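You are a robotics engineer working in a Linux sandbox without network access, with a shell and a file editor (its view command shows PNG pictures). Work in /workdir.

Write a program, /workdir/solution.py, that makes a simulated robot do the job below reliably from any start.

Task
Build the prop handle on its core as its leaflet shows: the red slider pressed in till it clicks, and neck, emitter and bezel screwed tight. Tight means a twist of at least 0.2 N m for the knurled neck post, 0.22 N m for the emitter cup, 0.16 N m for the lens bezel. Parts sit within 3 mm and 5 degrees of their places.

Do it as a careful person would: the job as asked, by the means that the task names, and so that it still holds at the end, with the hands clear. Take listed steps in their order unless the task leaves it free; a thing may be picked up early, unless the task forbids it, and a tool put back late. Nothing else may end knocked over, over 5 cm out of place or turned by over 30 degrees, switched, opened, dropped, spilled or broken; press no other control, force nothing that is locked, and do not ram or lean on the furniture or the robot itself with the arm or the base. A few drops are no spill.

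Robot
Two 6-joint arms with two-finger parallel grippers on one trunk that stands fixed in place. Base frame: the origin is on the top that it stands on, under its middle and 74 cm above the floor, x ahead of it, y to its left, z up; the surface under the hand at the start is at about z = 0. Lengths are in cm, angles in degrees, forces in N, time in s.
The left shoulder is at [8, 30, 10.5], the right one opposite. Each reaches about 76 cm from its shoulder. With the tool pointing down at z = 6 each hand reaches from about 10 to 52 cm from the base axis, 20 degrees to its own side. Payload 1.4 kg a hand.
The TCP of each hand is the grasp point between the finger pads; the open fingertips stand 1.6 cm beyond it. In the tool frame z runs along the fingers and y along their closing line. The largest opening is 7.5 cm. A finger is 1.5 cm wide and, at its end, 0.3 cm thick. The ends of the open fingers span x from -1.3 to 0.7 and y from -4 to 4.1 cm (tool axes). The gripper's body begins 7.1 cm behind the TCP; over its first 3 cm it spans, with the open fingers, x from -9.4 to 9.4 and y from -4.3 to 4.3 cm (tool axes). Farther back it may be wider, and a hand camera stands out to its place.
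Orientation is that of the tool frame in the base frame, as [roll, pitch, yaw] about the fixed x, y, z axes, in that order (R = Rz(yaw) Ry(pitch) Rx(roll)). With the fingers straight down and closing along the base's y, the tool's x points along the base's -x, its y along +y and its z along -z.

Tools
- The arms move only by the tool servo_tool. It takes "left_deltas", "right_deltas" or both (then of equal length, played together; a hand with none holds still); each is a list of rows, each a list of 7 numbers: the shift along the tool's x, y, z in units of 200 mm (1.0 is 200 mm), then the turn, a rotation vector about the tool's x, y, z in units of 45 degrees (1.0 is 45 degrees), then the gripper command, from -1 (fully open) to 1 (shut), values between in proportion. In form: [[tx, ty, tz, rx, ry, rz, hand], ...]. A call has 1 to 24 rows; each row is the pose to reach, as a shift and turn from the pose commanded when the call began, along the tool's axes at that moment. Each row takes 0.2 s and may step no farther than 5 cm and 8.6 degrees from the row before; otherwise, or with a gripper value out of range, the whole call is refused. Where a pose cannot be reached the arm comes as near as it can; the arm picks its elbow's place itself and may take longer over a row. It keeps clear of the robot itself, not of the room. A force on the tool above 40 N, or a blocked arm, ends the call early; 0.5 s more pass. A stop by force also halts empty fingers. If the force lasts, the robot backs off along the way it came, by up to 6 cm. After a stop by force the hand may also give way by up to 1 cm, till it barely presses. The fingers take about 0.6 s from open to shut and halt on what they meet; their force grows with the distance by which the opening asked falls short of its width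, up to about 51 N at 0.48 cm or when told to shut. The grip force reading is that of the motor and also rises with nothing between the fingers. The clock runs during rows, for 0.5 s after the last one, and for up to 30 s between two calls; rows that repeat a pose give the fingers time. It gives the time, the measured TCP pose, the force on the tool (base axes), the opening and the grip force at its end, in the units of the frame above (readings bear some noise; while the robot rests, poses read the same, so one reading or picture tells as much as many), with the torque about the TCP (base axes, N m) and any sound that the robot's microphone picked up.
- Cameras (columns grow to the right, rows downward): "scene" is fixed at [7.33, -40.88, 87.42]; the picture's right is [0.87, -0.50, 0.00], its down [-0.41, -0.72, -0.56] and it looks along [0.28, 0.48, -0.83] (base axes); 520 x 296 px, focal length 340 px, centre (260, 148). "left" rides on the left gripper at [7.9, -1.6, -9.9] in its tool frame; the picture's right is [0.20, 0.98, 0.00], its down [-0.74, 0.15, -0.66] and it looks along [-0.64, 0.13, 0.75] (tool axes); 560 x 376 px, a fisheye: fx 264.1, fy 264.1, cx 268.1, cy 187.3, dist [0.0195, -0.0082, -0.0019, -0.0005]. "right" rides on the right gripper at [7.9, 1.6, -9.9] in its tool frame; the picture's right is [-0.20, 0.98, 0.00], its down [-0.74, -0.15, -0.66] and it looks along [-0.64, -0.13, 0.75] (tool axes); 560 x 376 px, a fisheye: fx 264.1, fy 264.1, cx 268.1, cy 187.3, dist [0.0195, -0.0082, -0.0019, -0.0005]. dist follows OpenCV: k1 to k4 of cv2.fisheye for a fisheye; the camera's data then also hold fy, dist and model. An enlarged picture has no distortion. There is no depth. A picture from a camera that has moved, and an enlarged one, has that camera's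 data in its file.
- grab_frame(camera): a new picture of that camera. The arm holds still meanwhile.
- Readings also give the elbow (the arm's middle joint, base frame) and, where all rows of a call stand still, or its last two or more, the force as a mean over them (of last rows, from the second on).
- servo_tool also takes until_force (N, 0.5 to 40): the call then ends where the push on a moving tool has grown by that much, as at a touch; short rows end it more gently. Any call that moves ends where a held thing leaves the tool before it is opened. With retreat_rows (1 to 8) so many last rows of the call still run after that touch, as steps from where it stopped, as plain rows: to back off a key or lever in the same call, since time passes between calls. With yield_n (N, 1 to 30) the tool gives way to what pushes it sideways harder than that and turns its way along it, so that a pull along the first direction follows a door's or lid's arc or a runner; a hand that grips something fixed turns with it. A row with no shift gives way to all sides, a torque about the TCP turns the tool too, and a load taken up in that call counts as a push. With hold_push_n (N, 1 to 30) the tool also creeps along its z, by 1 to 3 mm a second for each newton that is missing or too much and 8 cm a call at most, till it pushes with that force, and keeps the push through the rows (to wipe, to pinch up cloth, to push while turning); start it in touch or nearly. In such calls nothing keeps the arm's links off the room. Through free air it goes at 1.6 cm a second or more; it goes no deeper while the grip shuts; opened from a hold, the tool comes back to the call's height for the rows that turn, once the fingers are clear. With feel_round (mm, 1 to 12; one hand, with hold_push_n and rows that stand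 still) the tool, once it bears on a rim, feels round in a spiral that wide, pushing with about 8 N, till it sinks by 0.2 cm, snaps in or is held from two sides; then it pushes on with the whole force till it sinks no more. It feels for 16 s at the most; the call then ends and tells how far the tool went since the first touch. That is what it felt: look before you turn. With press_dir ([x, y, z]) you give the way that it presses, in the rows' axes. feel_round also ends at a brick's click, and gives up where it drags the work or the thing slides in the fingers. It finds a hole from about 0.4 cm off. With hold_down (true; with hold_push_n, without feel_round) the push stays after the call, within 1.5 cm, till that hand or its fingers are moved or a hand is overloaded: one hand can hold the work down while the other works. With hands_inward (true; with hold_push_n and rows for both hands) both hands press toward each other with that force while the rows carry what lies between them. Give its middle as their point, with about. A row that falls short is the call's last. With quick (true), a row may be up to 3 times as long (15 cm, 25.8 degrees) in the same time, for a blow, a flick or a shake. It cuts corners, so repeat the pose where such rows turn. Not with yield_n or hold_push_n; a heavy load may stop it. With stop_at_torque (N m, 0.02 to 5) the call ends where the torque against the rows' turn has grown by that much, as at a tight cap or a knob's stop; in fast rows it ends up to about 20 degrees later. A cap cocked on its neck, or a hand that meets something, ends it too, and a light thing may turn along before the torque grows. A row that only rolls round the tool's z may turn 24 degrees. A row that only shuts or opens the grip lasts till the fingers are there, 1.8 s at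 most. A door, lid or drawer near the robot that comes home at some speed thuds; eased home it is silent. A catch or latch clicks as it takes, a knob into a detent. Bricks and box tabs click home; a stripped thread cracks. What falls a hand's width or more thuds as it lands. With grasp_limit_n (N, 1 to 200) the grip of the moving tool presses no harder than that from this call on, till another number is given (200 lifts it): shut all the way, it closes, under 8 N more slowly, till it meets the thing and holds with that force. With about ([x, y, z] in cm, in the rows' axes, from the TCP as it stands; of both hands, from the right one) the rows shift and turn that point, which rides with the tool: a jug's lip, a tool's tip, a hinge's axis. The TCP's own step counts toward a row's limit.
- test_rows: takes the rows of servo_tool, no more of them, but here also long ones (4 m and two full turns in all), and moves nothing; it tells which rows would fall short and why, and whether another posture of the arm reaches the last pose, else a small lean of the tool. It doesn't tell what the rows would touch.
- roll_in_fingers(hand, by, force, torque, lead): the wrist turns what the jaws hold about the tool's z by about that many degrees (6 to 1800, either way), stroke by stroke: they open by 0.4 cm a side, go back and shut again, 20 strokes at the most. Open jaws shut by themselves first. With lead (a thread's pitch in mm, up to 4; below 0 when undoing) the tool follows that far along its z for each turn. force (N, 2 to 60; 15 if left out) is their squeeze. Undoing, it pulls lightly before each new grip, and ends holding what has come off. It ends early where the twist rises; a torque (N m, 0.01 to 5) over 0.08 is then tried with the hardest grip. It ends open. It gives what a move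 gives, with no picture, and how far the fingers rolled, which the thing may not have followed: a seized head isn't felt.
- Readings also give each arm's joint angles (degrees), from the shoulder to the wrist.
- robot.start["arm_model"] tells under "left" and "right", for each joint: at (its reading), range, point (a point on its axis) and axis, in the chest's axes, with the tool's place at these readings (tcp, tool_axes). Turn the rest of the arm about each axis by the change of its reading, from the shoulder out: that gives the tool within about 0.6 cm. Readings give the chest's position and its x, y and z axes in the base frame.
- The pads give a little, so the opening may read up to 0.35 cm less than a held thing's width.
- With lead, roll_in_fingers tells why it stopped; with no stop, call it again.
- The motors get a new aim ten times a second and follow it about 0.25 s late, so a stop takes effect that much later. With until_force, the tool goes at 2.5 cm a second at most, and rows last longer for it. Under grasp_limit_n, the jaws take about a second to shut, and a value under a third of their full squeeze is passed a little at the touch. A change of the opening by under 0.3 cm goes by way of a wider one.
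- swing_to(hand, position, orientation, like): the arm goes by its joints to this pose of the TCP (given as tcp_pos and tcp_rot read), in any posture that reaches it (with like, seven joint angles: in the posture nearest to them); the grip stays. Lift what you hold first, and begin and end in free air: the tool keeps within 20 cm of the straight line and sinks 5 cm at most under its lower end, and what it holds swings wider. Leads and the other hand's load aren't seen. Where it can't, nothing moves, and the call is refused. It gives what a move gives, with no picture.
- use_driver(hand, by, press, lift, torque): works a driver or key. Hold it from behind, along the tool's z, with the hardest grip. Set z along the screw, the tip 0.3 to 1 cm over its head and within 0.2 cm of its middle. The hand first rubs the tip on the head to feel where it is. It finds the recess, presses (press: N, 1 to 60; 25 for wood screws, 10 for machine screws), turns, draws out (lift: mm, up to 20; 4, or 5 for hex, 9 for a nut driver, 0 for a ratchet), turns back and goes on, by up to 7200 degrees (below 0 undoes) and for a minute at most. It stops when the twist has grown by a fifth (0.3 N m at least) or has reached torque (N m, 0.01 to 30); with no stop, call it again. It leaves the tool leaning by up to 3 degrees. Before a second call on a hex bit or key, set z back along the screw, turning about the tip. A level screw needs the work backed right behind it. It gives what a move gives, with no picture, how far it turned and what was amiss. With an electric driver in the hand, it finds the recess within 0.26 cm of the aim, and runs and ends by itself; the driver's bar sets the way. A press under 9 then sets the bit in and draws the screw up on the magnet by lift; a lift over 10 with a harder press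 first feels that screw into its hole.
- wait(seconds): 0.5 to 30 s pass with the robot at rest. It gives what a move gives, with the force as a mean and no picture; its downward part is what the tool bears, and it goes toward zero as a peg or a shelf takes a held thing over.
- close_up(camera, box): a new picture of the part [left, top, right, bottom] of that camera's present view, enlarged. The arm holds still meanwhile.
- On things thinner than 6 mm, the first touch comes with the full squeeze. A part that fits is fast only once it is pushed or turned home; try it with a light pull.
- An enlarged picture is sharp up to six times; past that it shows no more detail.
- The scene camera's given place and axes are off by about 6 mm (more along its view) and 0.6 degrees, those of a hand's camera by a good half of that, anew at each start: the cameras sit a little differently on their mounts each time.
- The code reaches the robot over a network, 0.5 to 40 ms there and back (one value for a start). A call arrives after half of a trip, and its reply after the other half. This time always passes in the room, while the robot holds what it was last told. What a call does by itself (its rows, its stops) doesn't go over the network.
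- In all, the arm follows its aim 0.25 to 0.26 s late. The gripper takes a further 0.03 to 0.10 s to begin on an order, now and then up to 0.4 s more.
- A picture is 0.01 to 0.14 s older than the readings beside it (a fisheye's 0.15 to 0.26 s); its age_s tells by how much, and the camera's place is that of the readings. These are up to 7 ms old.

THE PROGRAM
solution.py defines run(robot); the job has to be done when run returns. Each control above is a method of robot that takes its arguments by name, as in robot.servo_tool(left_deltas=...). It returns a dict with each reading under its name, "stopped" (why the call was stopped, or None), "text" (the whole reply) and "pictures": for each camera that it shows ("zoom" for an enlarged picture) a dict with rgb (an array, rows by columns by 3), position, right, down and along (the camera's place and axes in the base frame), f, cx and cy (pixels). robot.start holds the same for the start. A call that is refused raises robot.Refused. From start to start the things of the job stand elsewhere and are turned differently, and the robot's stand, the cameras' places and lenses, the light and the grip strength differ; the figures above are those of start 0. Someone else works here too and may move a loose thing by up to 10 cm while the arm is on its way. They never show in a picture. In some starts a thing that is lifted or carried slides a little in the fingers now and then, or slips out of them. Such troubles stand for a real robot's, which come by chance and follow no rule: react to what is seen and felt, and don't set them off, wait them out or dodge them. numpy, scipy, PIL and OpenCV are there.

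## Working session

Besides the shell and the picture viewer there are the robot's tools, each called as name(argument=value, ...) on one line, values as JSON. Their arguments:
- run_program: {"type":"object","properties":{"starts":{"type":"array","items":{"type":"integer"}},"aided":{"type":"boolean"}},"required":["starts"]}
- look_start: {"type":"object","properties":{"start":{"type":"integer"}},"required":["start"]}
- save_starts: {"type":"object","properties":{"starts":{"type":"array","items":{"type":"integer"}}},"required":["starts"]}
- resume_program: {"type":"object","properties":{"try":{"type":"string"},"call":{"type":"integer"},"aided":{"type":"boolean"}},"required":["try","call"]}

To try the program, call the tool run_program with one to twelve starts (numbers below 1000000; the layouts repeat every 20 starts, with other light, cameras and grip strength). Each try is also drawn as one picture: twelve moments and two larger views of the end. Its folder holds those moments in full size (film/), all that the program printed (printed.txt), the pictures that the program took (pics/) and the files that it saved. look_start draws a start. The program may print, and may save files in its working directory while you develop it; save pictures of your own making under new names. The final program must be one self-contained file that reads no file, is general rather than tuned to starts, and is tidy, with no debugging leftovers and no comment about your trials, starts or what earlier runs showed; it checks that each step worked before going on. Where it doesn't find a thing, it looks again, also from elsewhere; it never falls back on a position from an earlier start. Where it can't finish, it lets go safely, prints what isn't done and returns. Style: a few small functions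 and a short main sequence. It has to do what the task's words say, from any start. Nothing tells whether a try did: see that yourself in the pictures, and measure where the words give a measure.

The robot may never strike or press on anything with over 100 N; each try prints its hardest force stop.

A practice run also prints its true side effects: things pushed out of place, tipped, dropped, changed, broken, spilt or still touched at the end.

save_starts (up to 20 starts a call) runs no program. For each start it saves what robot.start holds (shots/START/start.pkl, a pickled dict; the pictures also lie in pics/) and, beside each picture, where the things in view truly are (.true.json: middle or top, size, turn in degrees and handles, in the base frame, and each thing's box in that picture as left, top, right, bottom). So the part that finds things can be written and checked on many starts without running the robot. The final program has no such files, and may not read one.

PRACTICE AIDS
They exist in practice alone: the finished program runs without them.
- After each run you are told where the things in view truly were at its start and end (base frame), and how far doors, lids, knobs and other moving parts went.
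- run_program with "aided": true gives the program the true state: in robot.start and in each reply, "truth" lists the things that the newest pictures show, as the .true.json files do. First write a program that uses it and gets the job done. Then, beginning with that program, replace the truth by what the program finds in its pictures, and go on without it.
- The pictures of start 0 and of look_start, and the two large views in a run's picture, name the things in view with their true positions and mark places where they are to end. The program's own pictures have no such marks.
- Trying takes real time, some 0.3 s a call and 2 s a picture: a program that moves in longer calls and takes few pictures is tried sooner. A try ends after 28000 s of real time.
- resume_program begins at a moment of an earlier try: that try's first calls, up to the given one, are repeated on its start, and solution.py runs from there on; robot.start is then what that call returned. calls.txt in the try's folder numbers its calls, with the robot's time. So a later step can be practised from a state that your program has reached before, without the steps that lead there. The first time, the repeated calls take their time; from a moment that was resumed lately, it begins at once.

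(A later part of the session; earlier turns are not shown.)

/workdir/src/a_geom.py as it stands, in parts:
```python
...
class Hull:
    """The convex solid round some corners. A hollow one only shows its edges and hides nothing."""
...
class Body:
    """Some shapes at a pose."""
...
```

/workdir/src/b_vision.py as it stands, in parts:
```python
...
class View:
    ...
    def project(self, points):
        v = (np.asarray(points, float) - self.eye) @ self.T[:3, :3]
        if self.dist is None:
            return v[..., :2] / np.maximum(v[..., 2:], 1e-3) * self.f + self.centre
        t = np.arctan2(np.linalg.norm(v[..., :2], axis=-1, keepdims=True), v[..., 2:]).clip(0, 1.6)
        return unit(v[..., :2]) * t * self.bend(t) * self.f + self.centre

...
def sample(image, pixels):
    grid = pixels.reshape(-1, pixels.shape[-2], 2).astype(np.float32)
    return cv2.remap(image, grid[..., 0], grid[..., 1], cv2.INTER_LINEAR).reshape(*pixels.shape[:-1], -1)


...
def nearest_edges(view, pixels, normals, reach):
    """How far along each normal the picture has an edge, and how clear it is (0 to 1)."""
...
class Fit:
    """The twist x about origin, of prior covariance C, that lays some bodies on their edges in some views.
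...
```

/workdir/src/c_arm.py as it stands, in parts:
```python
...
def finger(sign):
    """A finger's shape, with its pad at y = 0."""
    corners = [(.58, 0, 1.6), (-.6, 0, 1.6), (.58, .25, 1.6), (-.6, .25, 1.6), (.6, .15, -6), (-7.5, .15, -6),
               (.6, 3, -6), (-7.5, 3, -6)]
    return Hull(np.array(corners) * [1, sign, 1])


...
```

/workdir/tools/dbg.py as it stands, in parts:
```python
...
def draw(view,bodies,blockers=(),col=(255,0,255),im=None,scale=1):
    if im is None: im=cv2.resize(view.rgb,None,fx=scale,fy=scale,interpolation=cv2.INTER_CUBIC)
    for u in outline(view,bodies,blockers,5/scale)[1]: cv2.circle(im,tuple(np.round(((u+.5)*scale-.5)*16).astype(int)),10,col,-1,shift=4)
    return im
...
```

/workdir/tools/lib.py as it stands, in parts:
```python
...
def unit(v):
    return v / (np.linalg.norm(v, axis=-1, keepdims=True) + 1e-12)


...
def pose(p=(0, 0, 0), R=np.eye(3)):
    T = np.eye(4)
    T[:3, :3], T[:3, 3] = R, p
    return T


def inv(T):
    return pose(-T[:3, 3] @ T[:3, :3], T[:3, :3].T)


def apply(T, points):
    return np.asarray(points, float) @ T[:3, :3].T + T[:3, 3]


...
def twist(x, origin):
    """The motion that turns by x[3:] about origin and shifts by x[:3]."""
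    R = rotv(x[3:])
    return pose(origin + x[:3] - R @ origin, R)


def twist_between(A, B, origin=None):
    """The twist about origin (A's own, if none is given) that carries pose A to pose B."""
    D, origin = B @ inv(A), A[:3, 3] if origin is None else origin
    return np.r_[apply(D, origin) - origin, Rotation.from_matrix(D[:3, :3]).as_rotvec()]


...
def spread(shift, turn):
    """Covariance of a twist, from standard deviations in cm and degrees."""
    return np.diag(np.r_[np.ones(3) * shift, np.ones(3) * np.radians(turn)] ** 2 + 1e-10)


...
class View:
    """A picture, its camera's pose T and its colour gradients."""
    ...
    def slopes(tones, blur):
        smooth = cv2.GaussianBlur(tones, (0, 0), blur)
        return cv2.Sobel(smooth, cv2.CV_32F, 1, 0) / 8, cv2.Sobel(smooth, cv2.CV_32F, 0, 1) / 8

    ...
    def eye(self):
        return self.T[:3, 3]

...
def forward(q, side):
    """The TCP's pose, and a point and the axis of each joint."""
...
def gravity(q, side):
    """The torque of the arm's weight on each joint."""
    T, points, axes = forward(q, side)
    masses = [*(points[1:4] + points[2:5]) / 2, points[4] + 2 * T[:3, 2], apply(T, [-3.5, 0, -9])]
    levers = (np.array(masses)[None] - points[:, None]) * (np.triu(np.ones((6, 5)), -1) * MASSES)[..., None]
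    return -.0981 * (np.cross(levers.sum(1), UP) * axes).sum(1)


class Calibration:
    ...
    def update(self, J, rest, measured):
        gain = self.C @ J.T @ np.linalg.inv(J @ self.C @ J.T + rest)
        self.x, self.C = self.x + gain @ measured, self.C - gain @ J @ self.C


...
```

View /workdir/v/a.png

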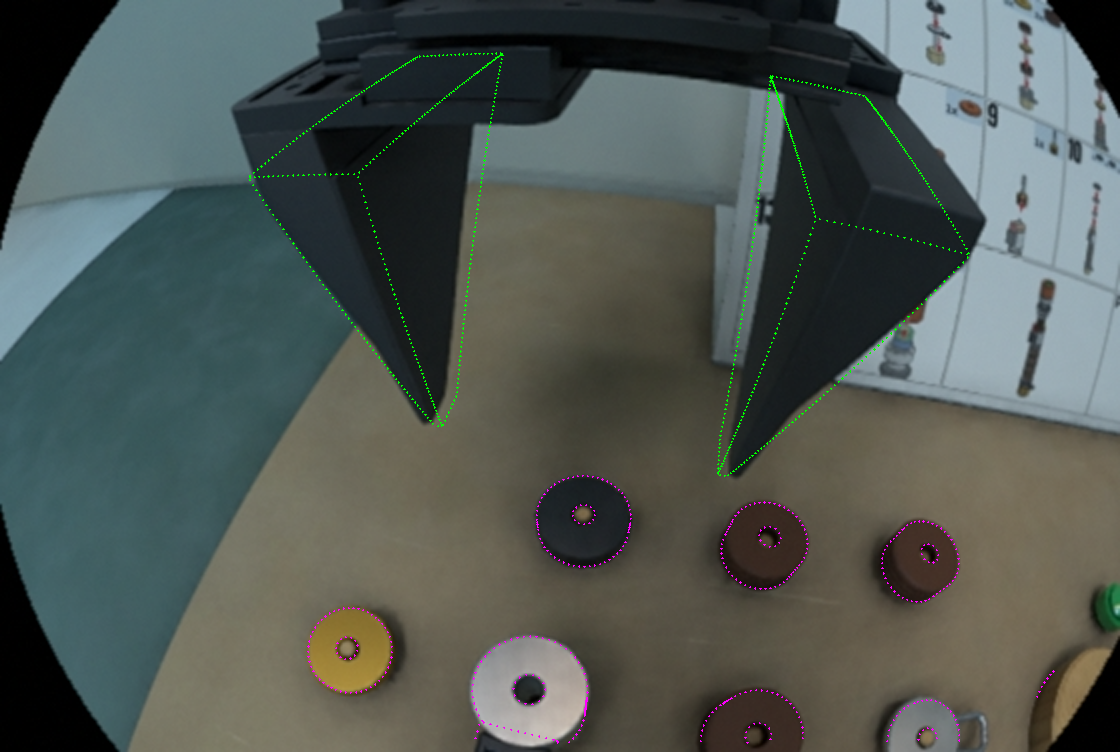

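run_program(starts=[0,4,5,7,10,11])

```text
start 0: the program ran to its end; ended at 160 s after 124 calls; force stops 0; side effects: none; picture: runs/010_start0/film.png
truly, at the start (base frame, cm): belt ring middle [34.3, 14.1, 2.3], turned -90.0 degrees; ribbed collar middle [42.1, 30.0, 2.5], turned -90.0 degrees; leather grip ring middle [26.5, 22.5, 2.8], turned -90.0 degrees; brass spacer middle [34.3, 37.5, 2.3], turned -90.0 degrees; leather grip ring middle [42.1, 15.0, 2.8], turned -90.0 degrees; brass spacer middle [26.5, 30.0, 2.3], turned -90.0 degrees; leather grip ring middle [34.3, 22.5, 2.8], turned -90.0 degrees; brass spacer middle [26.5, 15.0, 2.3], turned -90.0 degrees; leather grip ring middle [42.1, 22.5, 2.8], turned -90.0 degrees; switch housing middle [33.6, 30.0, 4.1], turned -90.0 degrees; copper ring middle [26.5, -22.6, 2.4], turned -90.0 degrees; small cooling fin middle [26.5, -7.0, 2.5], turned -90.0 degrees; medium cooling fin middle [42.1, -22.6, 2.5], turned -90.0 degrees; large cooling fin middle [34.3, -7.0, 2.5], turned -90.0 degrees; lamp module middle [51.5, -21.6, 2.4], turned 124.0 degrees; green lens middle [46.7, 0.0, 2.2], turned 127.0 degrees
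truly, at the end (base frame, cm): belt ring middle [34.3, 14.1, 2.3], turned -90.0 degrees; ribbed collar middle [42.1, 30.0, 2.5], turned -90.0 degrees; leather grip ring middle [26.5, 22.5, 2.8], turned -90.0 degrees; brass spacer middle [34.3, 37.5, 2.3], turned -90.0 degrees; leather grip ring middle [42.1, 15.0, 2.8], turned -90.0 degrees; brass spacer middle [26.5, 30.0, 2.3], turned -90.0 degrees; leather grip ring middle [34.3, 22.5, 2.8], turned -90.0 degrees; brass spacer middle [26.5, 15.0, 2.3], turned -90.0 degrees; leather grip ring middle [42.1, 22.5, 2.8], turned -90.0 degrees; switch housing middle [33.6, 30.0, 4.1], turned -90.0 degrees; copper ring middle [26.5, -22.6, 2.4], turned -90.0 degrees; small cooling fin middle [26.5, -7.0, 2.5], turned -90.0 degrees; medium cooling fin middle [42.1, -22.6, 2.5], turned -90.0 degrees; large cooling fin middle [34.3, -7.0, 2.5], turned -90.0 degrees; lamp module middle [51.5, -21.6, 2.4], turned 124.0 degrees; green lens middle [46.7, 0.0, 2.2], turned 127.0 degrees
left [-0.34 -1.22  0.29 -0.82 -1.39 -2.96 -0.    0.05  0.11  0.49  0.39  0.2   0.07  0.08  0.06  0.06  0.02  0.1  -0.36  0.03  0.13 -0.01 -0.01  0.   -0.11  0.01 -0.03]
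right [ 0.26 -0.48 -0.37  0.17  1.38  0.92  0.    0.02  0.12  0.51  0.68  0.2   0.08  0.02  0.06  0.09  0.04  0.01 -0.2  -0.26 -0.    0.01 -0.    0.    0.06  0.11  0.01]

start 4: the program ran to its end; ended at 161 s after 124 calls; force stops 0; side effects: none; picture: runs/010_start4/film.png
truly, at the start (base frame, cm): belt ring middle [34.3, 14.1, 2.3], turned -90.0 degrees; ribbed collar middle [42.1, 30.0, 2.5], turned -90.0 degrees; leather grip ring middle [26.5, 22.5, 2.8], turned -90.0 degrees; brass spacer middle [34.3, 37.5, 2.3], turned -90.0 degrees; leather grip ring middle [42.1, 15.0, 2.8], turned -90.0 degrees; brass spacer middle [26.5, 30.0, 2.3], turned -90.0 degrees; leather grip ring middle [34.3, 22.5, 2.8], turned -90.0 degrees; brass spacer middle [26.5, 15.0, 2.3], turned -90.0 degrees; leather grip ring middle [42.1, 22.5, 2.8], turned -90.0 degrees; switch housing middle [33.6, 30.0, 4.1], turned -90.0 degrees; copper ring middle [26.5, -22.6, 2.4], turned -90.0 degrees; small cooling fin middle [26.5, -7.0, 2.5], turned -90.0 degrees; medium cooling fin middle [42.1, -22.6, 2.5], turned -90.0 degrees; large cooling fin middle [34.3, -7.0, 2.5], turned -90.0 degrees; lamp module middle [40.9, -29.2, 2.4], turned 138.0 degrees; green lens middle [39.8, 0.7, 2.2], turned -56.0 degrees
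truly, at the end (base frame, cm): belt ring middle [34.3, 14.1, 2.3], turned -90.0 degrees; ribbed collar middle [42.1, 30.0, 2.5], turned -90.0 degrees; leather grip ring middle [26.5, 22.5, 2.8], turned -90.0 degrees; brass spacer middle [34.3, 37.5, 2.3], turned -90.0 degrees; leather grip ring middle [42.1, 15.0, 2.8], turned -90.0 degrees; brass spacer middle [26.5, 30.0, 2.3], turned -90.0 degrees; leather grip ring middle [34.3, 22.5, 2.8], turned -90.0 degrees; brass spacer middle [26.5, 15.0, 2.3], turned -90.0 degrees; leather grip ring middle [42.1, 22.5, 2.8], turned -90.0 degrees; switch housing middle [33.6, 30.0, 4.1], turned -90.0 degrees; copper ring middle [26.5, -22.6, 2.4], turned -90.0 degrees; small cooling fin middle [26.5, -7.0, 2.5], turned -90.0 degrees; medium cooling fin middle [42.1, -22.6, 2.5], turned -90.0 degrees; large cooling fin middle [34.3, -7.0, 2.5], turned -90.0 degrees; lamp module middle [40.9, -29.2, 2.4], turned 138.0 degrees; green lens middle [39.8, 0.7, 2.2], turned -56.0 degrees
left [-0.09 -1.4   0.76 -2.57  0.24 -0.03  0.    0.07  0.05  0.39  0.74  0.2   0.09  0.08  0.07  0.06  0.04  0.07 -0.54  0.07  0.74  0.   -0.    0.   -0.73 -0.04 -0.05]
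right [-0.83 -0.65  0.13  1.57 -1.93  2.36 -0.    0.03  0.08  0.54  0.69  0.2   0.1   0.01  0.06  0.09  0.03 -0.    0.2   0.08  0.02  0.   -0.01  0.    0.82 -0.31 -0.01]

start 5: the program ran to its end; ended at 165 s after 124 calls; force stops 0; side effects: none; picture: runs/010_start5/film.png
truly, at the start (base frame, cm): belt ring middle [34.3, 14.1, 2.3], turned -90.0 degrees; ribbed collar middle [42.1, 30.0, 2.5], turned -90.0 degrees; leather grip ring middle [26.5, 22.5, 2.8], turned -90.0 degrees; brass spacer middle [34.3, 37.5, 2.3], turned -90.0 degrees; leather grip ring middle [42.1, 15.0, 2.8], turned -90.0 degrees; brass spacer middle [26.5, 30.0, 2.3], turned -90.0 degrees; leather grip ring middle [34.3, 22.5, 2.8], turned -90.0 degrees; brass spacer middle [26.5, 15.0, 2.3], turned -90.0 degrees; leather grip ring middle [42.1, 22.5, 2.8], turned -90.0 degrees; switch housing middle [33.6, 30.0, 4.1], turned -90.0 degrees; copper ring middle [26.5, -22.6, 2.4], turned -90.0 degrees; small cooling fin middle [26.5, -7.0, 2.5], turned -90.0 degrees; medium cooling fin middle [42.1, -22.6, 2.5], turned -90.0 degrees; large cooling fin middle [34.3, -7.0, 2.5], turned -90.0 degrees; lamp module middle [35.0, -28.9, 2.4], turned -126.0 degrees; green lens middle [18.4, -19.1, 1.0], turned 48.0 degrees
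truly, at the end (base frame, cm): belt ring middle [34.3, 14.1, 2.3], turned -90.0 degrees; ribbed collar middle [42.1, 30.0, 2.5], turned -90.0 degrees; leather grip ring middle [26.5, 22.5, 2.8], turned -90.0 degrees; brass spacer middle [34.3, 37.5, 2.3], turned -90.0 degrees; leather grip ring middle [42.1, 15.0, 2.8], turned -90.0 degrees; brass spacer middle [26.5, 30.0, 2.3], turned -90.0 degrees; leather grip ring middle [34.3, 22.5, 2.8], turned -90.0 degrees; brass spacer middle [26.5, 15.0, 2.3], turned -90.0 degrees; leather grip ring middle [42.1, 22.5, 2.8], turned -90.0 degrees; switch housing middle [33.6, 30.0, 4.1], turned -90.0 degrees; copper ring middle [26.5, -22.6, 2.4], turned -90.0 degrees; small cooling fin middle [26.5, -7.0, 2.5], turned -90.0 degrees; medium cooling fin middle [42.1, -22.6, 2.5], turned -90.0 degrees; large cooling fin middle [34.3, -7.0, 2.5], turned -90.0 degrees; lamp module middle [35.0, -28.9, 2.4], turned -126.0 degrees; green lens middle [18.4, -19.1, 1.0], turned 48.0 degrees
left [-0.59 -0.9  -0.37 -0.08 -1.52  1.04 -0.    0.06  0.13  0.61  0.79  0.2   0.08  0.09  0.06  0.07  0.03  0.1   0.   -0.01  0.09 -0.    0.   -0.   -0.06  0.18 -0.02]
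right [ 1.17 -0.85  0.78  1.05  2.52 -0.86 -0.    0.04  0.1   0.53  0.28  0.2   0.13  0.06  0.1   0.09  0.05 -0.06 -0.    0.2   0.17 -0.01 -0.   -0.    0.95  0.15 -0.03]

start 7: the program ran to its end; ended at 165 s after 124 calls; force stops 0; side effects: none; picture: runs/010_start7/film.png
truly, at the start (base frame, cm): belt ring middle [34.3, 14.1, 2.3], turned -90.0 degrees; ribbed collar middle [42.1, 30.0, 2.5], turned -90.0 degrees; leather grip ring middle [26.5, 22.5, 2.8], turned -90.0 degrees; brass spacer middle [34.3, 37.5, 2.3], turned -90.0 degrees; leather grip ring middle [42.1, 15.0, 2.8], turned -90.0 degrees; brass spacer middle [26.5, 30.0, 2.3], turned -90.0 degrees; leather grip ring middle [34.3, 22.5, 2.8], turned -90.0 degrees; brass spacer middle [26.5, 15.0, 2.3], turned -90.0 degrees; leather grip ring middle [42.1, 22.5, 2.8], turned -90.0 degrees; switch housing middle [33.6, 30.0, 4.1], turned -90.0 degrees; copper ring middle [26.5, -22.6, 2.4], turned -90.0 degrees; small cooling fin middle [26.5, -7.0, 2.5], turned -90.0 degrees; medium cooling fin middle [42.1, -22.6, 2.5], turned -90.0 degrees; large cooling fin middle [34.3, -7.0, 2.5], turned -90.0 degrees; lamp module middle [23.5, 2.5, 2.4], turned -141.0 degrees; green lens middle [42.7, -32.9, 2.2], turned 36.0 degrees
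truly, at the end (base frame, cm): belt ring middle [34.3, 14.1, 2.3], turned -90.0 degrees; ribbed collar middle [42.1, 30.0, 2.5], turned -90.0 degrees; leather grip ring middle [26.5, 22.5, 2.8], turned -90.0 degrees; brass spacer middle [34.3, 37.5, 2.3], turned -90.0 degrees; leather grip ring middle [42.1, 15.0, 2.8], turned -90.0 degrees; brass spacer middle [26.5, 30.0, 2.3], turned -90.0 degrees; leather grip ring middle [34.3, 22.5, 2.8], turned -90.0 degrees; brass spacer middle [26.5, 15.0, 2.3], turned -90.0 degrees; leather grip ring middle [42.1, 22.5, 2.8], turned -90.0 degrees; switch housing middle [33.6, 30.0, 4.1], turned -90.0 degrees; copper ring middle [26.5, -22.6, 2.4], turned -90.0 degrees; small cooling fin middle [26.5, -7.0, 2.5], turned -90.0 degrees; medium cooling fin middle [42.1, -22.6, 2.5], turned -90.0 degrees; large cooling fin middle [34.3, -7.0, 2.5], turned -90.0 degrees; lamp module middle [23.5, 2.5, 2.4], turned -141.0 degrees; green lens middle [42.7, -32.9, 2.2], turned 36.0 degrees
left [ 0.24 -1.28  0.57  0.43  1.14  1.76 -0.    0.07  0.09  0.64  0.81  0.2   0.09  0.06  0.06  0.04  0.02  0.08 -0.55 -0.24  0.11  0.   -0.01  0.    0.48  0.01 -0.03]
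right [ 0.23 -0.14  0.01  3.88 -0.49 -0.02  0.    0.04  0.11  0.79  0.65  0.2   0.14  0.13  0.1   0.09  0.13  0.04  0.39 -0.25 -0.17 -0.    0.    0.    1.71 -0.31  0.  ]

start 10: the program ran to its end; ended at 167 s after 124 calls; force stops 0; side effects: none; picture: runs/010_start10/film.png
truly, at the start (base frame, cm): belt ring middle [34.3, 14.1, 2.3], turned -90.0 degrees; ribbed collar middle [42.1, 30.0, 2.5], turned -90.0 degrees; leather grip ring middle [26.5, 22.5, 2.8], turned -90.0 degrees; brass spacer middle [34.3, 37.5, 2.3], turned -90.0 degrees; leather grip ring middle [42.1, 15.0, 2.8], turned -90.0 degrees; brass spacer middle [26.5, 30.0, 2.3], turned -90.0 degrees; leather grip ring middle [34.3, 22.5, 2.8], turned -90.0 degrees; brass spacer middle [26.5, 15.0, 2.3], turned -90.0 degrees; leather grip ring middle [42.1, 22.5, 2.8], turned -90.0 degrees; switch housing middle [33.6, 30.0, 4.1], turned -90.0 degrees; copper ring middle [26.5, -22.6, 2.4], turned -90.0 degrees; small cooling fin middle [26.5, -7.0, 2.5], turned -90.0 degrees; medium cooling fin middle [42.1, -22.6, 2.5], turned -90.0 degrees; large cooling fin middle [34.3, -7.0, 2.5], turned -90.0 degrees; lamp module middle [29.9, -13.4, 2.4], turned 166.0 degrees; green lens middle [33.4, -26.8, 2.2], turned -41.0 degrees
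truly, at the end (base frame, cm): belt ring middle [34.3, 14.1, 2.3], turned -90.0 degrees; ribbed collar middle [42.1, 30.0, 2.5], turned -90.0 degrees; leather grip ring middle [26.5, 22.5, 2.8], turned -90.0 degrees; brass spacer middle [34.3, 37.5, 2.3], turned -90.0 degrees; leather grip ring middle [42.1, 15.0, 2.8], turned -90.0 degrees; brass spacer middle [26.5, 30.0, 2.3], turned -90.0 degrees; leather grip ring middle [34.3, 22.5, 2.8], turned -90.0 degrees; brass spacer middle [26.5, 15.0, 2.3], turned -90.0 degrees; leather grip ring middle [42.1, 22.5, 2.8], turned -90.0 degrees; switch housing middle [33.6, 30.0, 4.1], turned -90.0 degrees; copper ring middle [26.5, -22.6, 2.4], turned -90.0 degrees; small cooling fin middle [26.5, -7.0, 2.5], turned -90.0 degrees; medium cooling fin middle [42.1, -22.6, 2.5], turned -90.0 degrees; large cooling fin middle [34.3, -7.0, 2.5], turned -90.0 degrees; lamp module middle [29.9, -13.4, 2.4], turned 166.0 degrees; green lens middle [33.4, -26.8, 2.2], turned -41.0 degrees
left [ 0.1  -1.04  0.46  1.49  0.43 -2.41 -0.    0.05  0.14  0.65  0.65  0.2   0.12  0.1   0.07  0.04 -0.    0.08 -0.49  0.34  0.19 -0.   -0.01 -0.    0.9  -0.16 -0.02]
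right [-0.66 -0.15 -0.61 -0.09 -1.91 -0.35 -0.    0.02  0.11  0.47  0.56  0.2   0.06  0.03  0.05  0.08  0.07 -0.06 -0.2  -0.39  0.09  0.   -0.    0.   -0.14 -0.12  0.  ]

start 11: the program ran to its end; ended at 162 s after 124 calls; force stops 0; side effects: none; picture: runs/010_start11/film.png
truly, at the start (base frame, cm): belt ring middle [34.3, 14.1, 2.3], turned -90.0 degrees; ribbed collar middle [42.1, 30.0, 2.5], turned -90.0 degrees; leather grip ring middle [26.5, 22.5, 2.8], turned -90.0 degrees; brass spacer middle [34.3, 37.5, 2.3], turned -90.0 degrees; leather grip ring middle [42.1, 15.0, 2.8], turned -90.0 degrees; brass spacer middle [26.5, 30.0, 2.3], turned -90.0 degrees; leather grip ring middle [34.3, 22.5, 2.8], turned -90.0 degrees; brass spacer middle [26.5, 15.0, 2.3], turned -90.0 degrees; leather grip ring middle [42.1, 22.5, 2.8], turned -90.0 degrees; switch housing middle [33.6, 30.0, 4.1], turned -90.0 degrees; copper ring middle [26.5, -22.6, 2.4], turned -90.0 degrees; small cooling fin middle [26.5, -7.0, 2.5], turned -90.0 degrees; medium cooling fin middle [42.1, -22.6, 2.5], turned -90.0 degrees; large cooling fin middle [34.3, -7.0, 2.5], turned -90.0 degrees; lamp module middle [28.8, -37.7, 2.4], turned 22.0 degrees; green lens middle [21.3, -13.7, 2.2], turned -38.0 degrees
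truly, at the end (base frame, cm): belt ring middle [34.3, 14.1, 2.3], turned -90.0 degrees; ribbed collar middle [42.1, 30.0, 2.5], turned -90.0 degrees; leather grip ring middle [26.5, 22.5, 2.8], turned -90.0 degrees; brass spacer middle [34.3, 37.5, 2.3], turned -90.0 degrees; leather grip ring middle [42.1, 15.0, 2.8], turned -90.0 degrees; brass spacer middle [26.5, 30.0, 2.3], turned -90.0 degrees; leather grip ring middle [34.3, 22.5, 2.8], turned -90.0 degrees; brass spacer middle [26.5, 15.0, 2.3], turned -90.0 degrees; leather grip ring middle [42.1, 22.5, 2.8], turned -90.0 degrees; switch housing middle [33.6, 30.0, 4.1], turned -90.0 degrees; copper ring middle [26.5, -22.6, 2.4], turned -90.0 degrees; small cooling fin middle [26.5, -7.0, 2.5], turned -90.0 degrees; medium cooling fin middle [42.1, -22.6, 2.5], turned -90.0 degrees; large cooling fin middle [34.3, -7.0, 2.5], turned -90.0 degrees; lamp module middle [28.8, -37.7, 2.4], turned 22.0 degrees; green lens middle [21.3, -13.7, 2.2], turned -38.0 degrees
left [ 0.4  -0.88 -0.02 -0.42  1.88 -2.15  0.    0.05  0.08  0.48  0.97  0.2   0.07  0.08  0.05  0.04  0.02  0.08 -0.24  0.22  0.13 -0.   -0.01  0.   -0.16 -0.31 -0.04]
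right [ 0.59 -0.78  0.45  2.02  1.53  0.95 -0.    0.04  0.1   0.72  0.63  0.2   0.12  0.08  0.09  0.06  0.06 -0.03  0.37 -0.16 -0.19 -0.   -0.    0.    1.14  0.04 -0.03]
```

```bash
cd /workdir; export OMP_NUM_THREADS=1 OPENBLAS_NUM_THREADS=1; cat > tools/off.py <<'E'
import sys,glob; sys.path.insert(0,'/workdir/tools')
import lib; from lib import *; lib.OFFLINE=True
def fat(d):
    v=View.__new__(View); v.__dict__.update(d); v.rgb=cv2.imdecode(d['rgb'],1); v.tones=np.sqrt(v.rgb.astype(np.float32)/255+.02); v.gradients=v.slopes(v.tones,.8 if v.dist is not None else 1.2); return v
def load(d): return pickle.load(open(f'/workdir/runs/{d}/log.pkl','rb'))
def sheet(ims,out='/workdir/v/a.png',cols=3,size=None):
    h=max(i.shape[0] for i in ims); w=max(i.shape[1] for i in ims); rows=(len(ims)+cols-1)//cols; M=np.zeros((rows*h,cols*w,3),np.uint8)
    for k,im in enumerate(ims): M[k//cols*h:k//cols*h+im.shape[0],k%cols*w:k%cols*w+im.shape[1]]=im
    if size: M=cv2.resize(M,None,fx=size/M.shape[1],fy=size/M.shape[1],interpolation=cv2.INTER_AREA)
    cv2.imwrite(out,M[...,::-1])
def flip(im): return im[::-1,::-1].copy()
def bright(im,g=.6): return (255*(im/255.)**g).astype(np.uint8)
E
cat > /tmp/h.py <<'E'
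import sys; sys.path.insert(0,'tools')
from off import *
from scipy.optimize import least_squares
tot={}
for st in (0,4,5,7,10,11):
  L=load(f'010_start{st}')
  for name,s in (('left',1),('right',-1)):
    E=[e for e in L if e['kind']=='cal' and e['arm']==name and e['ok']]
    lens=E[0]['mount'][:3,3]; G=[gravity(e['q'],s) for e in E]
    W=[np.linalg.cholesky(np.linalg.inv(np.linalg.inv(e['H']+np.eye(6))+spread(.03,.06))).T for e in E]
    def res(x,mode,raw=False):
        o=[]
        for e,g,w in zip(E,G,W):
            q=e['q']; dq=x[:6]+(x[6:12]+[0,.05,.1,.55,.65,.3])*g
            if 'p' in mode: dq=dq-x[12:18]*e['play']
            if 'g' in mode: dq=dq+x[27:33]*(q-[0,20,90,50,90,0])/57
            if 't' in mode: dq=dq+x[33:39]*np.tanh(g/.05)
            T,pts,ax=forward(q+dq,s)
            if 'l' in mode: T=pose(x[42]*unit(pts[2]-pts[1])+x[43]*unit(pts[3]-pts[2])+x[44]*unit(pts[4]-pts[3]))@T
            B=twist(np.r_[x[24:27],np.radians(x[39:42])*('b' in mode)],pts[0])
            C=B@T@twist(np.r_[x[18:21],np.radians(x[21:24])],lens)@e['mount']
            o.append(twist_between(C,e['view']['T'],apply(C,[0,0,18])) if raw else w@twist_between(C,e['view']['T']))
        if raw: return np.array(o)
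        return np.r_[np.ravel(o),x/np.r_[[3]*6,.01,.05,.1,.3,.5,.3,[.2]*6,[.4]*6,1,1,1,[1]*6,[.3]*6,1,1,1,.5,.5,.5]]
    for mode in ('','p','pg','pt','pb','pl'):
        r=least_squares(res,np.zeros(45),args=(mode,),loss='soft_l1'); o=res(r.x,mode,True); o[:,3:]*=57.3
        tot.setdefault(mode,[]).append(np.r_[r.cost,np.median(np.abs(o),0)*1.48])
        if mode in('pb',): print(st,name,len(E),mode,'base',r.x[24:27],r.x[39:42],'mount',r.x[18:24])
        if mode in('pl',): print('   links',r.x[42:45],r.x[24:27],r.x[18:21])
np.set_printoptions(precision=3)
for m in tot: print(m,np.mean(tot[m],0))
E
python3 /tmp/h.py
```

```text
0 left 24 pb base [ 0.08  0.07 -0.25] [-0.04 -1.14  0.03] mount [-0.41  0.02  0.09 -0.27 -0.19  0.04]
   links [-0.05 -0.24  0.14] [ 0.15 -0.02 -0.13] [-0.38 -0.01 -0.06]
0 right 24 pb base [0.17 0.02 0.04] [ 0.02 -0.43  0.02] mount [-0.24 -0.22  0.02  0.43  0.08  0.05]
   links [ 0.11 -0.08  0.22] [0.21 0.04 0.07] [-0.23 -0.2  -0.04]
4 left 24 pb base [-0.68 -0.03 -0.35] [-0.13 -0.57  0.  ] mount [-0.59  0.07  0.66  0.19  0.11 -0.  ]
   links [ 0.01 -0.18  0.16] [-0.63 -0.08 -0.25] [-0.58  0.06  0.55]
4 right 24 pb base [ 0.89 -0.38 -0.12] [ 0.06 -0.38 -0.08] mount [ 0.15  0.12  0.01  0.16 -0.19  0.01]
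   links [ 0.03 -0.12  0.25] [ 0.94 -0.36 -0.02] [ 0.15  0.14 -0.11]
5 left 24 pb base [ 0.09  0.3  -0.33] [ 0.06 -0.99  0.05] mount [-0.04 -0.01  0.02 -0.04  0.23 -0.02]
   links [-0.03 -0.2   0.02] [ 0.17  0.21 -0.25] [ 0.01 -0.04 -0.04]
5 right 24 pb base [ 1.06  0.09 -0.41] [ 0.23 -1.04  0.1 ] mount [-0.04  0.29  0.26 -0.25 -0.02 -0.07]
   links [ 0.1  -0.25  0.36] [ 1.17  0.13 -0.21] [0.01 0.31 0.13]
7 left 24 pb base [ 0.56  0.04 -0.41] [-0.2  -0.66 -0.03] mount [-0.6  -0.25  0.12  0.08 -0.36  0.03]
   links [ 0.05 -0.18  0.11] [ 0.6  -0.01 -0.36] [-0.58 -0.25  0.  ]
7 right 24 pb base [ 1.86 -0.39 -0.21] [ 0.03 -0.83  0.02] mount [ 0.37 -0.22 -0.14  0.02  0.4   0.05]
   links [ 0.06 -0.22  0.12] [ 1.95 -0.36 -0.2 ] [ 0.41 -0.18 -0.26]
10 left 24 pb base [ 1.07 -0.05 -0.41] [-0.01 -1.13 -0.02] mount [-0.54  0.32  0.2  -0.19 -0.17 -0.01]
   links [-0.02 -0.22  0.13] [ 1.15 -0.13 -0.31] [-0.51  0.29  0.05]
10 right 24 pb base [-0.02 -0.29 -0.01] [-0.16 -0.65 -0.06] mount [-0.23 -0.35  0.09  0.39  0.21  0.05]
   links [ 0.09 -0.09  0.12] [ 0.05 -0.3  -0.08] [-0.22 -0.31  0.02]
11 left 24 pb base [ 0.01 -0.28 -0.48] [-0.26 -1.11 -0.05] mount [-0.29  0.22  0.07 -0.03 -0.15 -0.  ]
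   links [-0.03 -0.26  0.13] [ 0.09 -0.38 -0.35] [-0.25  0.21 -0.07]
11 right 24 pb base [ 1.3   0.03 -0.46] [ 0.14 -0.79  0.04] mount [ 0.32 -0.1  -0.22 -0.02  0.    0.04]
   links [ 0.07 -0.22  0.21] [ 1.37  0.07 -0.38] [ 0.36 -0.09 -0.31]
 [58.174  0.04   0.047  0.042  0.149  0.143  0.15 ]
p [49.895  0.039  0.034  0.04   0.143  0.131  0.135]
pg [46.018  0.037  0.036  0.037  0.145  0.144  0.105]
pt [46.092  0.029  0.034  0.039  0.133  0.134  0.136]
pb [33.764  0.041  0.035  0.03   0.095  0.095  0.132]
pl [47.793  0.036  0.035  0.039  0.136  0.124  0.136]
```

```bash
cd /workdir; export OMP_NUM_THREADS=1 OPENBLAS_NUM_THREADS=1; cat > /tmp/i.py <<'E'
import sys; sys.path.insert(0,'tools')
from off import *
ims=[]
for st,name in ((5,'left'),(5,'right')):
  L=[e for e in load(f'010_start{st}') if e['kind']=='finger' and e['arm']==name]
  for e in L[:3]:
    v=fat(e['view']); F=[Body('f',[finger(s)],e['T']@pose((0,s*e['gap']/2,0))) for s in (-1,1)]; print(e['gap'],v.f)
    ims.append(flip(draw(v,F,im=bright(v.rgb,.5))))
sheet(ims)
E
python3 /tmp/i.py
```

```text
7.49 591.4
3.49 1337.6
0.0 1406.4
7.53 590.4
3.49 1329.8
0.0 1391.0
```

View /workdir/v/a.png

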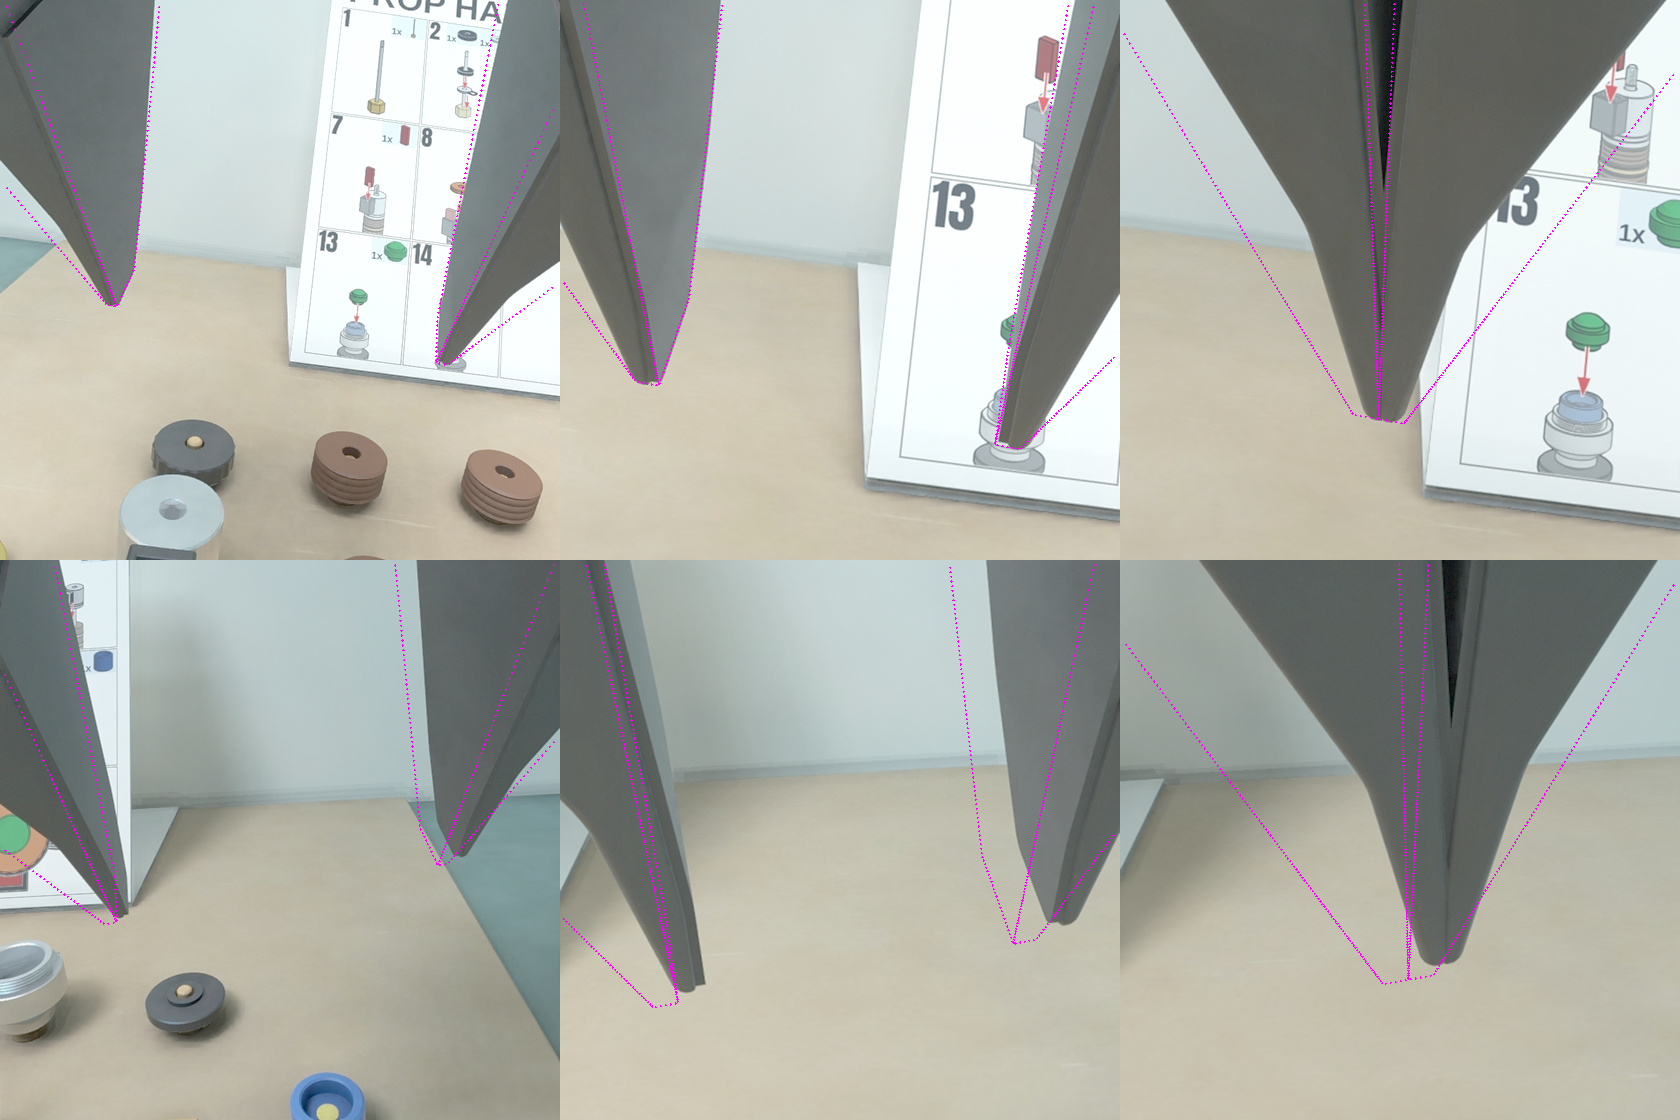

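```bash
cd /workdir; export OMP_NUM_THREADS=1 OPENBLAS_NUM_THREADS=1; cat > /tmp/i.py <<'E'
import sys; sys.path.insert(0,'tools')
from off import *
from scipy.optimize import least_squares
H=[]
for st in (0,4,5,7,10,11):
  for name in ('left','right'):
    L=[e for e in load(f'010_start{st}') if e['kind']=='finger' and e['arm']==name][:3]
    V=[]
    for e in L:
        v=fat(e['view']); v.T=inv(e['T'])@v.T; V.append((v,e['gap']))
    H.append((st,name,V))
# polyline model: outer edge (x=+), tip, slanted edge
def lines(a,sign,gap):
    xp,xm,t0,z1,t1,t2,xs,ys,y0,gs=a
    y=gap/2*gs+y0
    P=[[(xp,y+t0,1.5),(xp,y+t1,z1+.15)],[(xp,y+t1,z1),(xp,y+t2,-4)],[(xp-.1,y,1.6),(xm+.1,y,1.6)],[(xm,y,1.6),(xs,y+ys,-3)],[(xp,y+.02,1.6),(xp,y+t0-.04,1.6)]]
    out=[]
    for k,(p,q) in enumerate(P):
        n=(14,14,6,20,2)[k]; p=np.array(p)*[1,sign,1]; q=np.array(q)*[1,sign,1]; t=np.linspace(.1,.9,n)[:,None]
        out.append(np.c_[p+(q-p)*t,np.tile(unit(q-p),(n,1)),np.full(n,k)])
    return np.concatenate(out)
def pts(a,x,v,gap):
    R=np.concatenate([lines(a,s,gap) for s in (-1,1)]); T=twist(np.r_[x[:3],np.radians(x[3:])],v.eye); T=inv(T)
    u=v.project(apply(T,R[:,:3])); t=unit(v.project(apply(T,R[:,:3]+.01*R[:,3:6]))-u); return u,t[:,::-1]*[-1,1],R
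a=np.array([.58,-.6,.14,-.7,.62,2.0,-4.8,.1,0,1]); X=np.zeros((12,6))
def model(a,s):
    xp,xm,t0,z1,t1,t2,xs,ys,y0,gs=a; k=(1.6-z1)/4.6; xk=xm+(xs-xm)*k
    return [Hull(np.array(c)*[1,s,1]) for c in ([(xp,0,1.6),(xm,0,1.6),(xp,t0,1.6),(xm,t0,1.6),(xp,ys*k,z1),(xk,ys*k,z1),(xp,t1,z1),(xk,ys*k+t0,z1)],[(xp,ys*k,z1),(xk,ys*k,z1),(xp,t1,z1),(xk,ys*k+t0,z1),(xp,ys,-4),(xp,t2,-4),(xs,ys,-3),(xs,ys+t0,-3)])]
for i,(st,name,V) in enumerate(H):
    v,g=V[0]; F=[Body('f',model(a,s),pose((0,s*g/2,0))) for s in (-1,1)]
    f=Fit([v],F,v.eye,spread(.4,.35)); X[i]=-np.r_[f.x[:3],np.degrees(f.x[3:])]
for reach in (12,10,8,5,4,3,3):
    M=[]
    for i,(st,name,V) in enumerate(H):
        for v,g in V:
            u,n,R=pts(a,X[i],v,g); d,w=nearest_edges(v,u,n,reach*v.f/1000+1); ok=((u>8)&(u<552)).all(1)
            # silhouette only: one side must be bright
            b=np.abs(sample(v.tones,(u+n*(d[:,None]+5))[None])-sample(v.tones,(u+n*(d[:,None]-5))[None]))[0].mean(1)
            M.append((i,v,g,u+n*d[:,None],n,w*ok*(b>.25)))
    def res(p):
        a=p[:10]; X=p[10:].reshape(12,6)
        return np.concatenate([((pts(a,X[i],v,g)[0]-q)*n).sum(1)*w for i,v,g,q,n,w in M]+[(X/.35).ravel()*2,(a[:2]-[.6,-.6])/.05])
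    r=least_squares(res,np.r_[a,X.ravel()],loss='cauchy',max_nfev=8); a=r.x[:10]; X=r.x[10:].reshape(12,6)
    e=res(r.x); print(reach,a.round(3).tolist(),np.median(np.abs(e[e!=0])))
print(X,X.mean(0),X.std(0))
ims=[]
for i in (2,3):
    for v,g in H[i][2]:
        u=pts(a,X[i],v,g)[0]; im=bright(v.rgb,.6)
        for q in u: cv2.circle(im,tuple(np.round(q*16).astype(int)),20,(255,0,255),-1,shift=4)
        ims.append(flip(im))
sheet(ims,size=1300)
E
time python3 /tmp/i.py
```

```text
12 [0.604, -0.845, 0.272, -1.057, 0.71, 1.866, -4.628, 0.138, -0.052, 1.021] 0.7474757479822143
10 [0.594, -0.816, 0.267, -1.06, 0.68, 1.905, -4.639, 0.136, -0.059, 1.024] 0.7989239288786474
8 [0.609, -0.784, 0.262, -1.048, 0.68, 1.911, -4.771, 0.173, -0.068, 1.025] 0.5321860634199788
5 [0.609, -0.775, 0.263, -1.05, 0.681, 1.912, -4.776, 0.174, -0.07, 1.026] 0.4693653875087012
4 [0.791, -0.602, 0.263, -1.081, 0.685, 1.895, -4.708, 0.195, -0.07, 1.03] 0.4433973772657218
3 [0.79, -0.601, 0.264, -1.08, 0.685, 1.896, -4.704, 0.197, -0.071, 1.029] 0.4073042999223445
3 [0.789, -0.601, 0.264, -1.08, 0.685, 1.896, -4.706, 0.198, -0.072, 1.029] 0.4027788284452091
[[-0.22  0.09 -0.01 -0.08  0.1   0.17]
 [-0.08 -0.4  -0.07  0.24  0.24 -0.77]
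 [-0.41  0.2   0.76  0.29  0.47  0.29]
 [ 0.2  -0.01 -0.06 -0.04  0.33 -0.52]
 [ 0.15  0.12 -0.11  0.1   0.47  0.47]
 [ 0.14  0.17  0.23 -0.45  0.14 -0.46]
 [-0.35 -0.11  0.01  0.27 -0.01  0.77]
 [ 0.56 -0.19 -0.37 -0.04  0.55  0.01]
 [-0.27  0.35  0.09 -0.04 -0.01  0.2 ]
 [-0.13 -0.52 -0.02  0.01  0.59 -0.22]
 [-0.05  0.28  0.05 -0.01 -0.01 -0.01]
 [ 0.55 -0.26 -0.29 -0.17 -0.   -0.75]] [ 0.01 -0.02  0.02  0.01  0.24 -0.07] [0.31 0.26 0.27 0.2  0.23 0.47]
real	1m5.005s
user	1m2.279s
sys	0m1.149s
```

View /workdir/v/a.png

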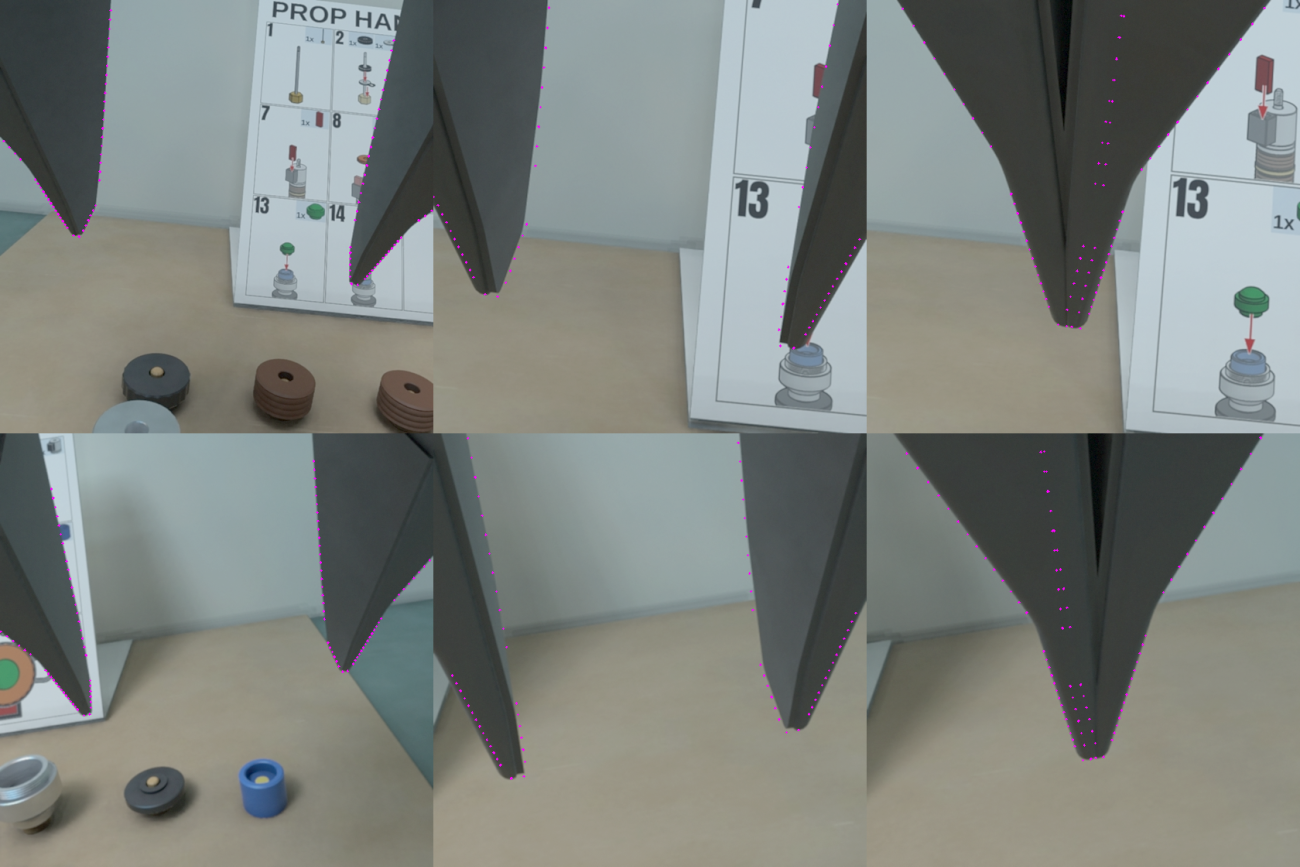

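```bash
cd /workdir; export OMP_NUM_THREADS=1 OPENBLAS_NUM_THREADS=1; sed -i 's/y=gap\/2\*gs+y0/y=gap\/2+y0 if gap>1 else gs/; s/a=np.array(\[.58,-.6,.14,-.7,.62,2.0,-4.8,.1,0,1\])/a=np.array([.6,-.6,.22,-1.05,.65,1.9,-4.7,.15,0.03,-.06])/; s/(a\[:2\]-\[.6,-.6\])\/.05\])/np.repeat((a[:2]-[.6,-.6])\/.1,20)])/' /tmp/i.py; python3 /tmp/i.py
```

```text
12 [0.524, -0.655, 0.307, -1.047, 0.735, 1.965, -4.663, 0.145, -0.002, -0.119] 0.8075007368546794
10 [0.518, -0.671, 0.316, -1.045, 0.737, 1.98, -4.639, 0.148, -0.004, -0.121] 0.7057579633840549
8 [0.596, -0.702, 0.309, -1.034, 0.727, 1.967, -4.374, 0.112, -0.005, -0.114] 0.47090359084316974
5 [0.65, -0.679, 0.303, -1.044, 0.722, 1.95, -4.459, 0.137, -0.004, -0.108] 0.3489573972215741
4 [0.667, -0.654, 0.304, -1.048, 0.723, 1.951, -4.442, 0.139, -0.006, -0.11] 0.32780976849768445
3 [0.667, -0.654, 0.304, -1.048, 0.723, 1.95, -4.438, 0.138, -0.006, -0.109] 0.33190499164410114
3 [0.667, -0.654, 0.304, -1.048, 0.723, 1.95, -4.438, 0.138, -0.006, -0.109] 0.331962715595063
[[-0.33  0.06  0.03 -0.08 -0.01 -0.  ]
 [-0.2  -0.35 -0.    0.42  0.1  -0.54]
 [-0.52  0.17  0.84  0.19  0.24  0.1 ]
 [ 0.09  0.06  0.05  0.19  0.07 -0.26]
 [ 0.03  0.12 -0.04  0.17  0.34  0.37]
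 [ 0.01  0.21  0.31 -0.33 -0.03 -0.21]
 [-0.47 -0.15  0.08  0.19 -0.18  0.53]
 [ 0.41 -0.14 -0.3   0.09  0.53  0.28]
 [-0.41  0.34  0.12  0.02 -0.05  0.07]
 [-0.25 -0.48  0.08  0.13  0.38 -0.04]
 [-0.2   0.24  0.07 -0.1  -0.01 -0.21]
 [ 0.41 -0.23 -0.25 -0.1  -0.03 -0.57]] [-0.12 -0.01  0.08  0.07  0.11 -0.04] [0.3  0.24 0.28 0.19 0.2  0.32]
```

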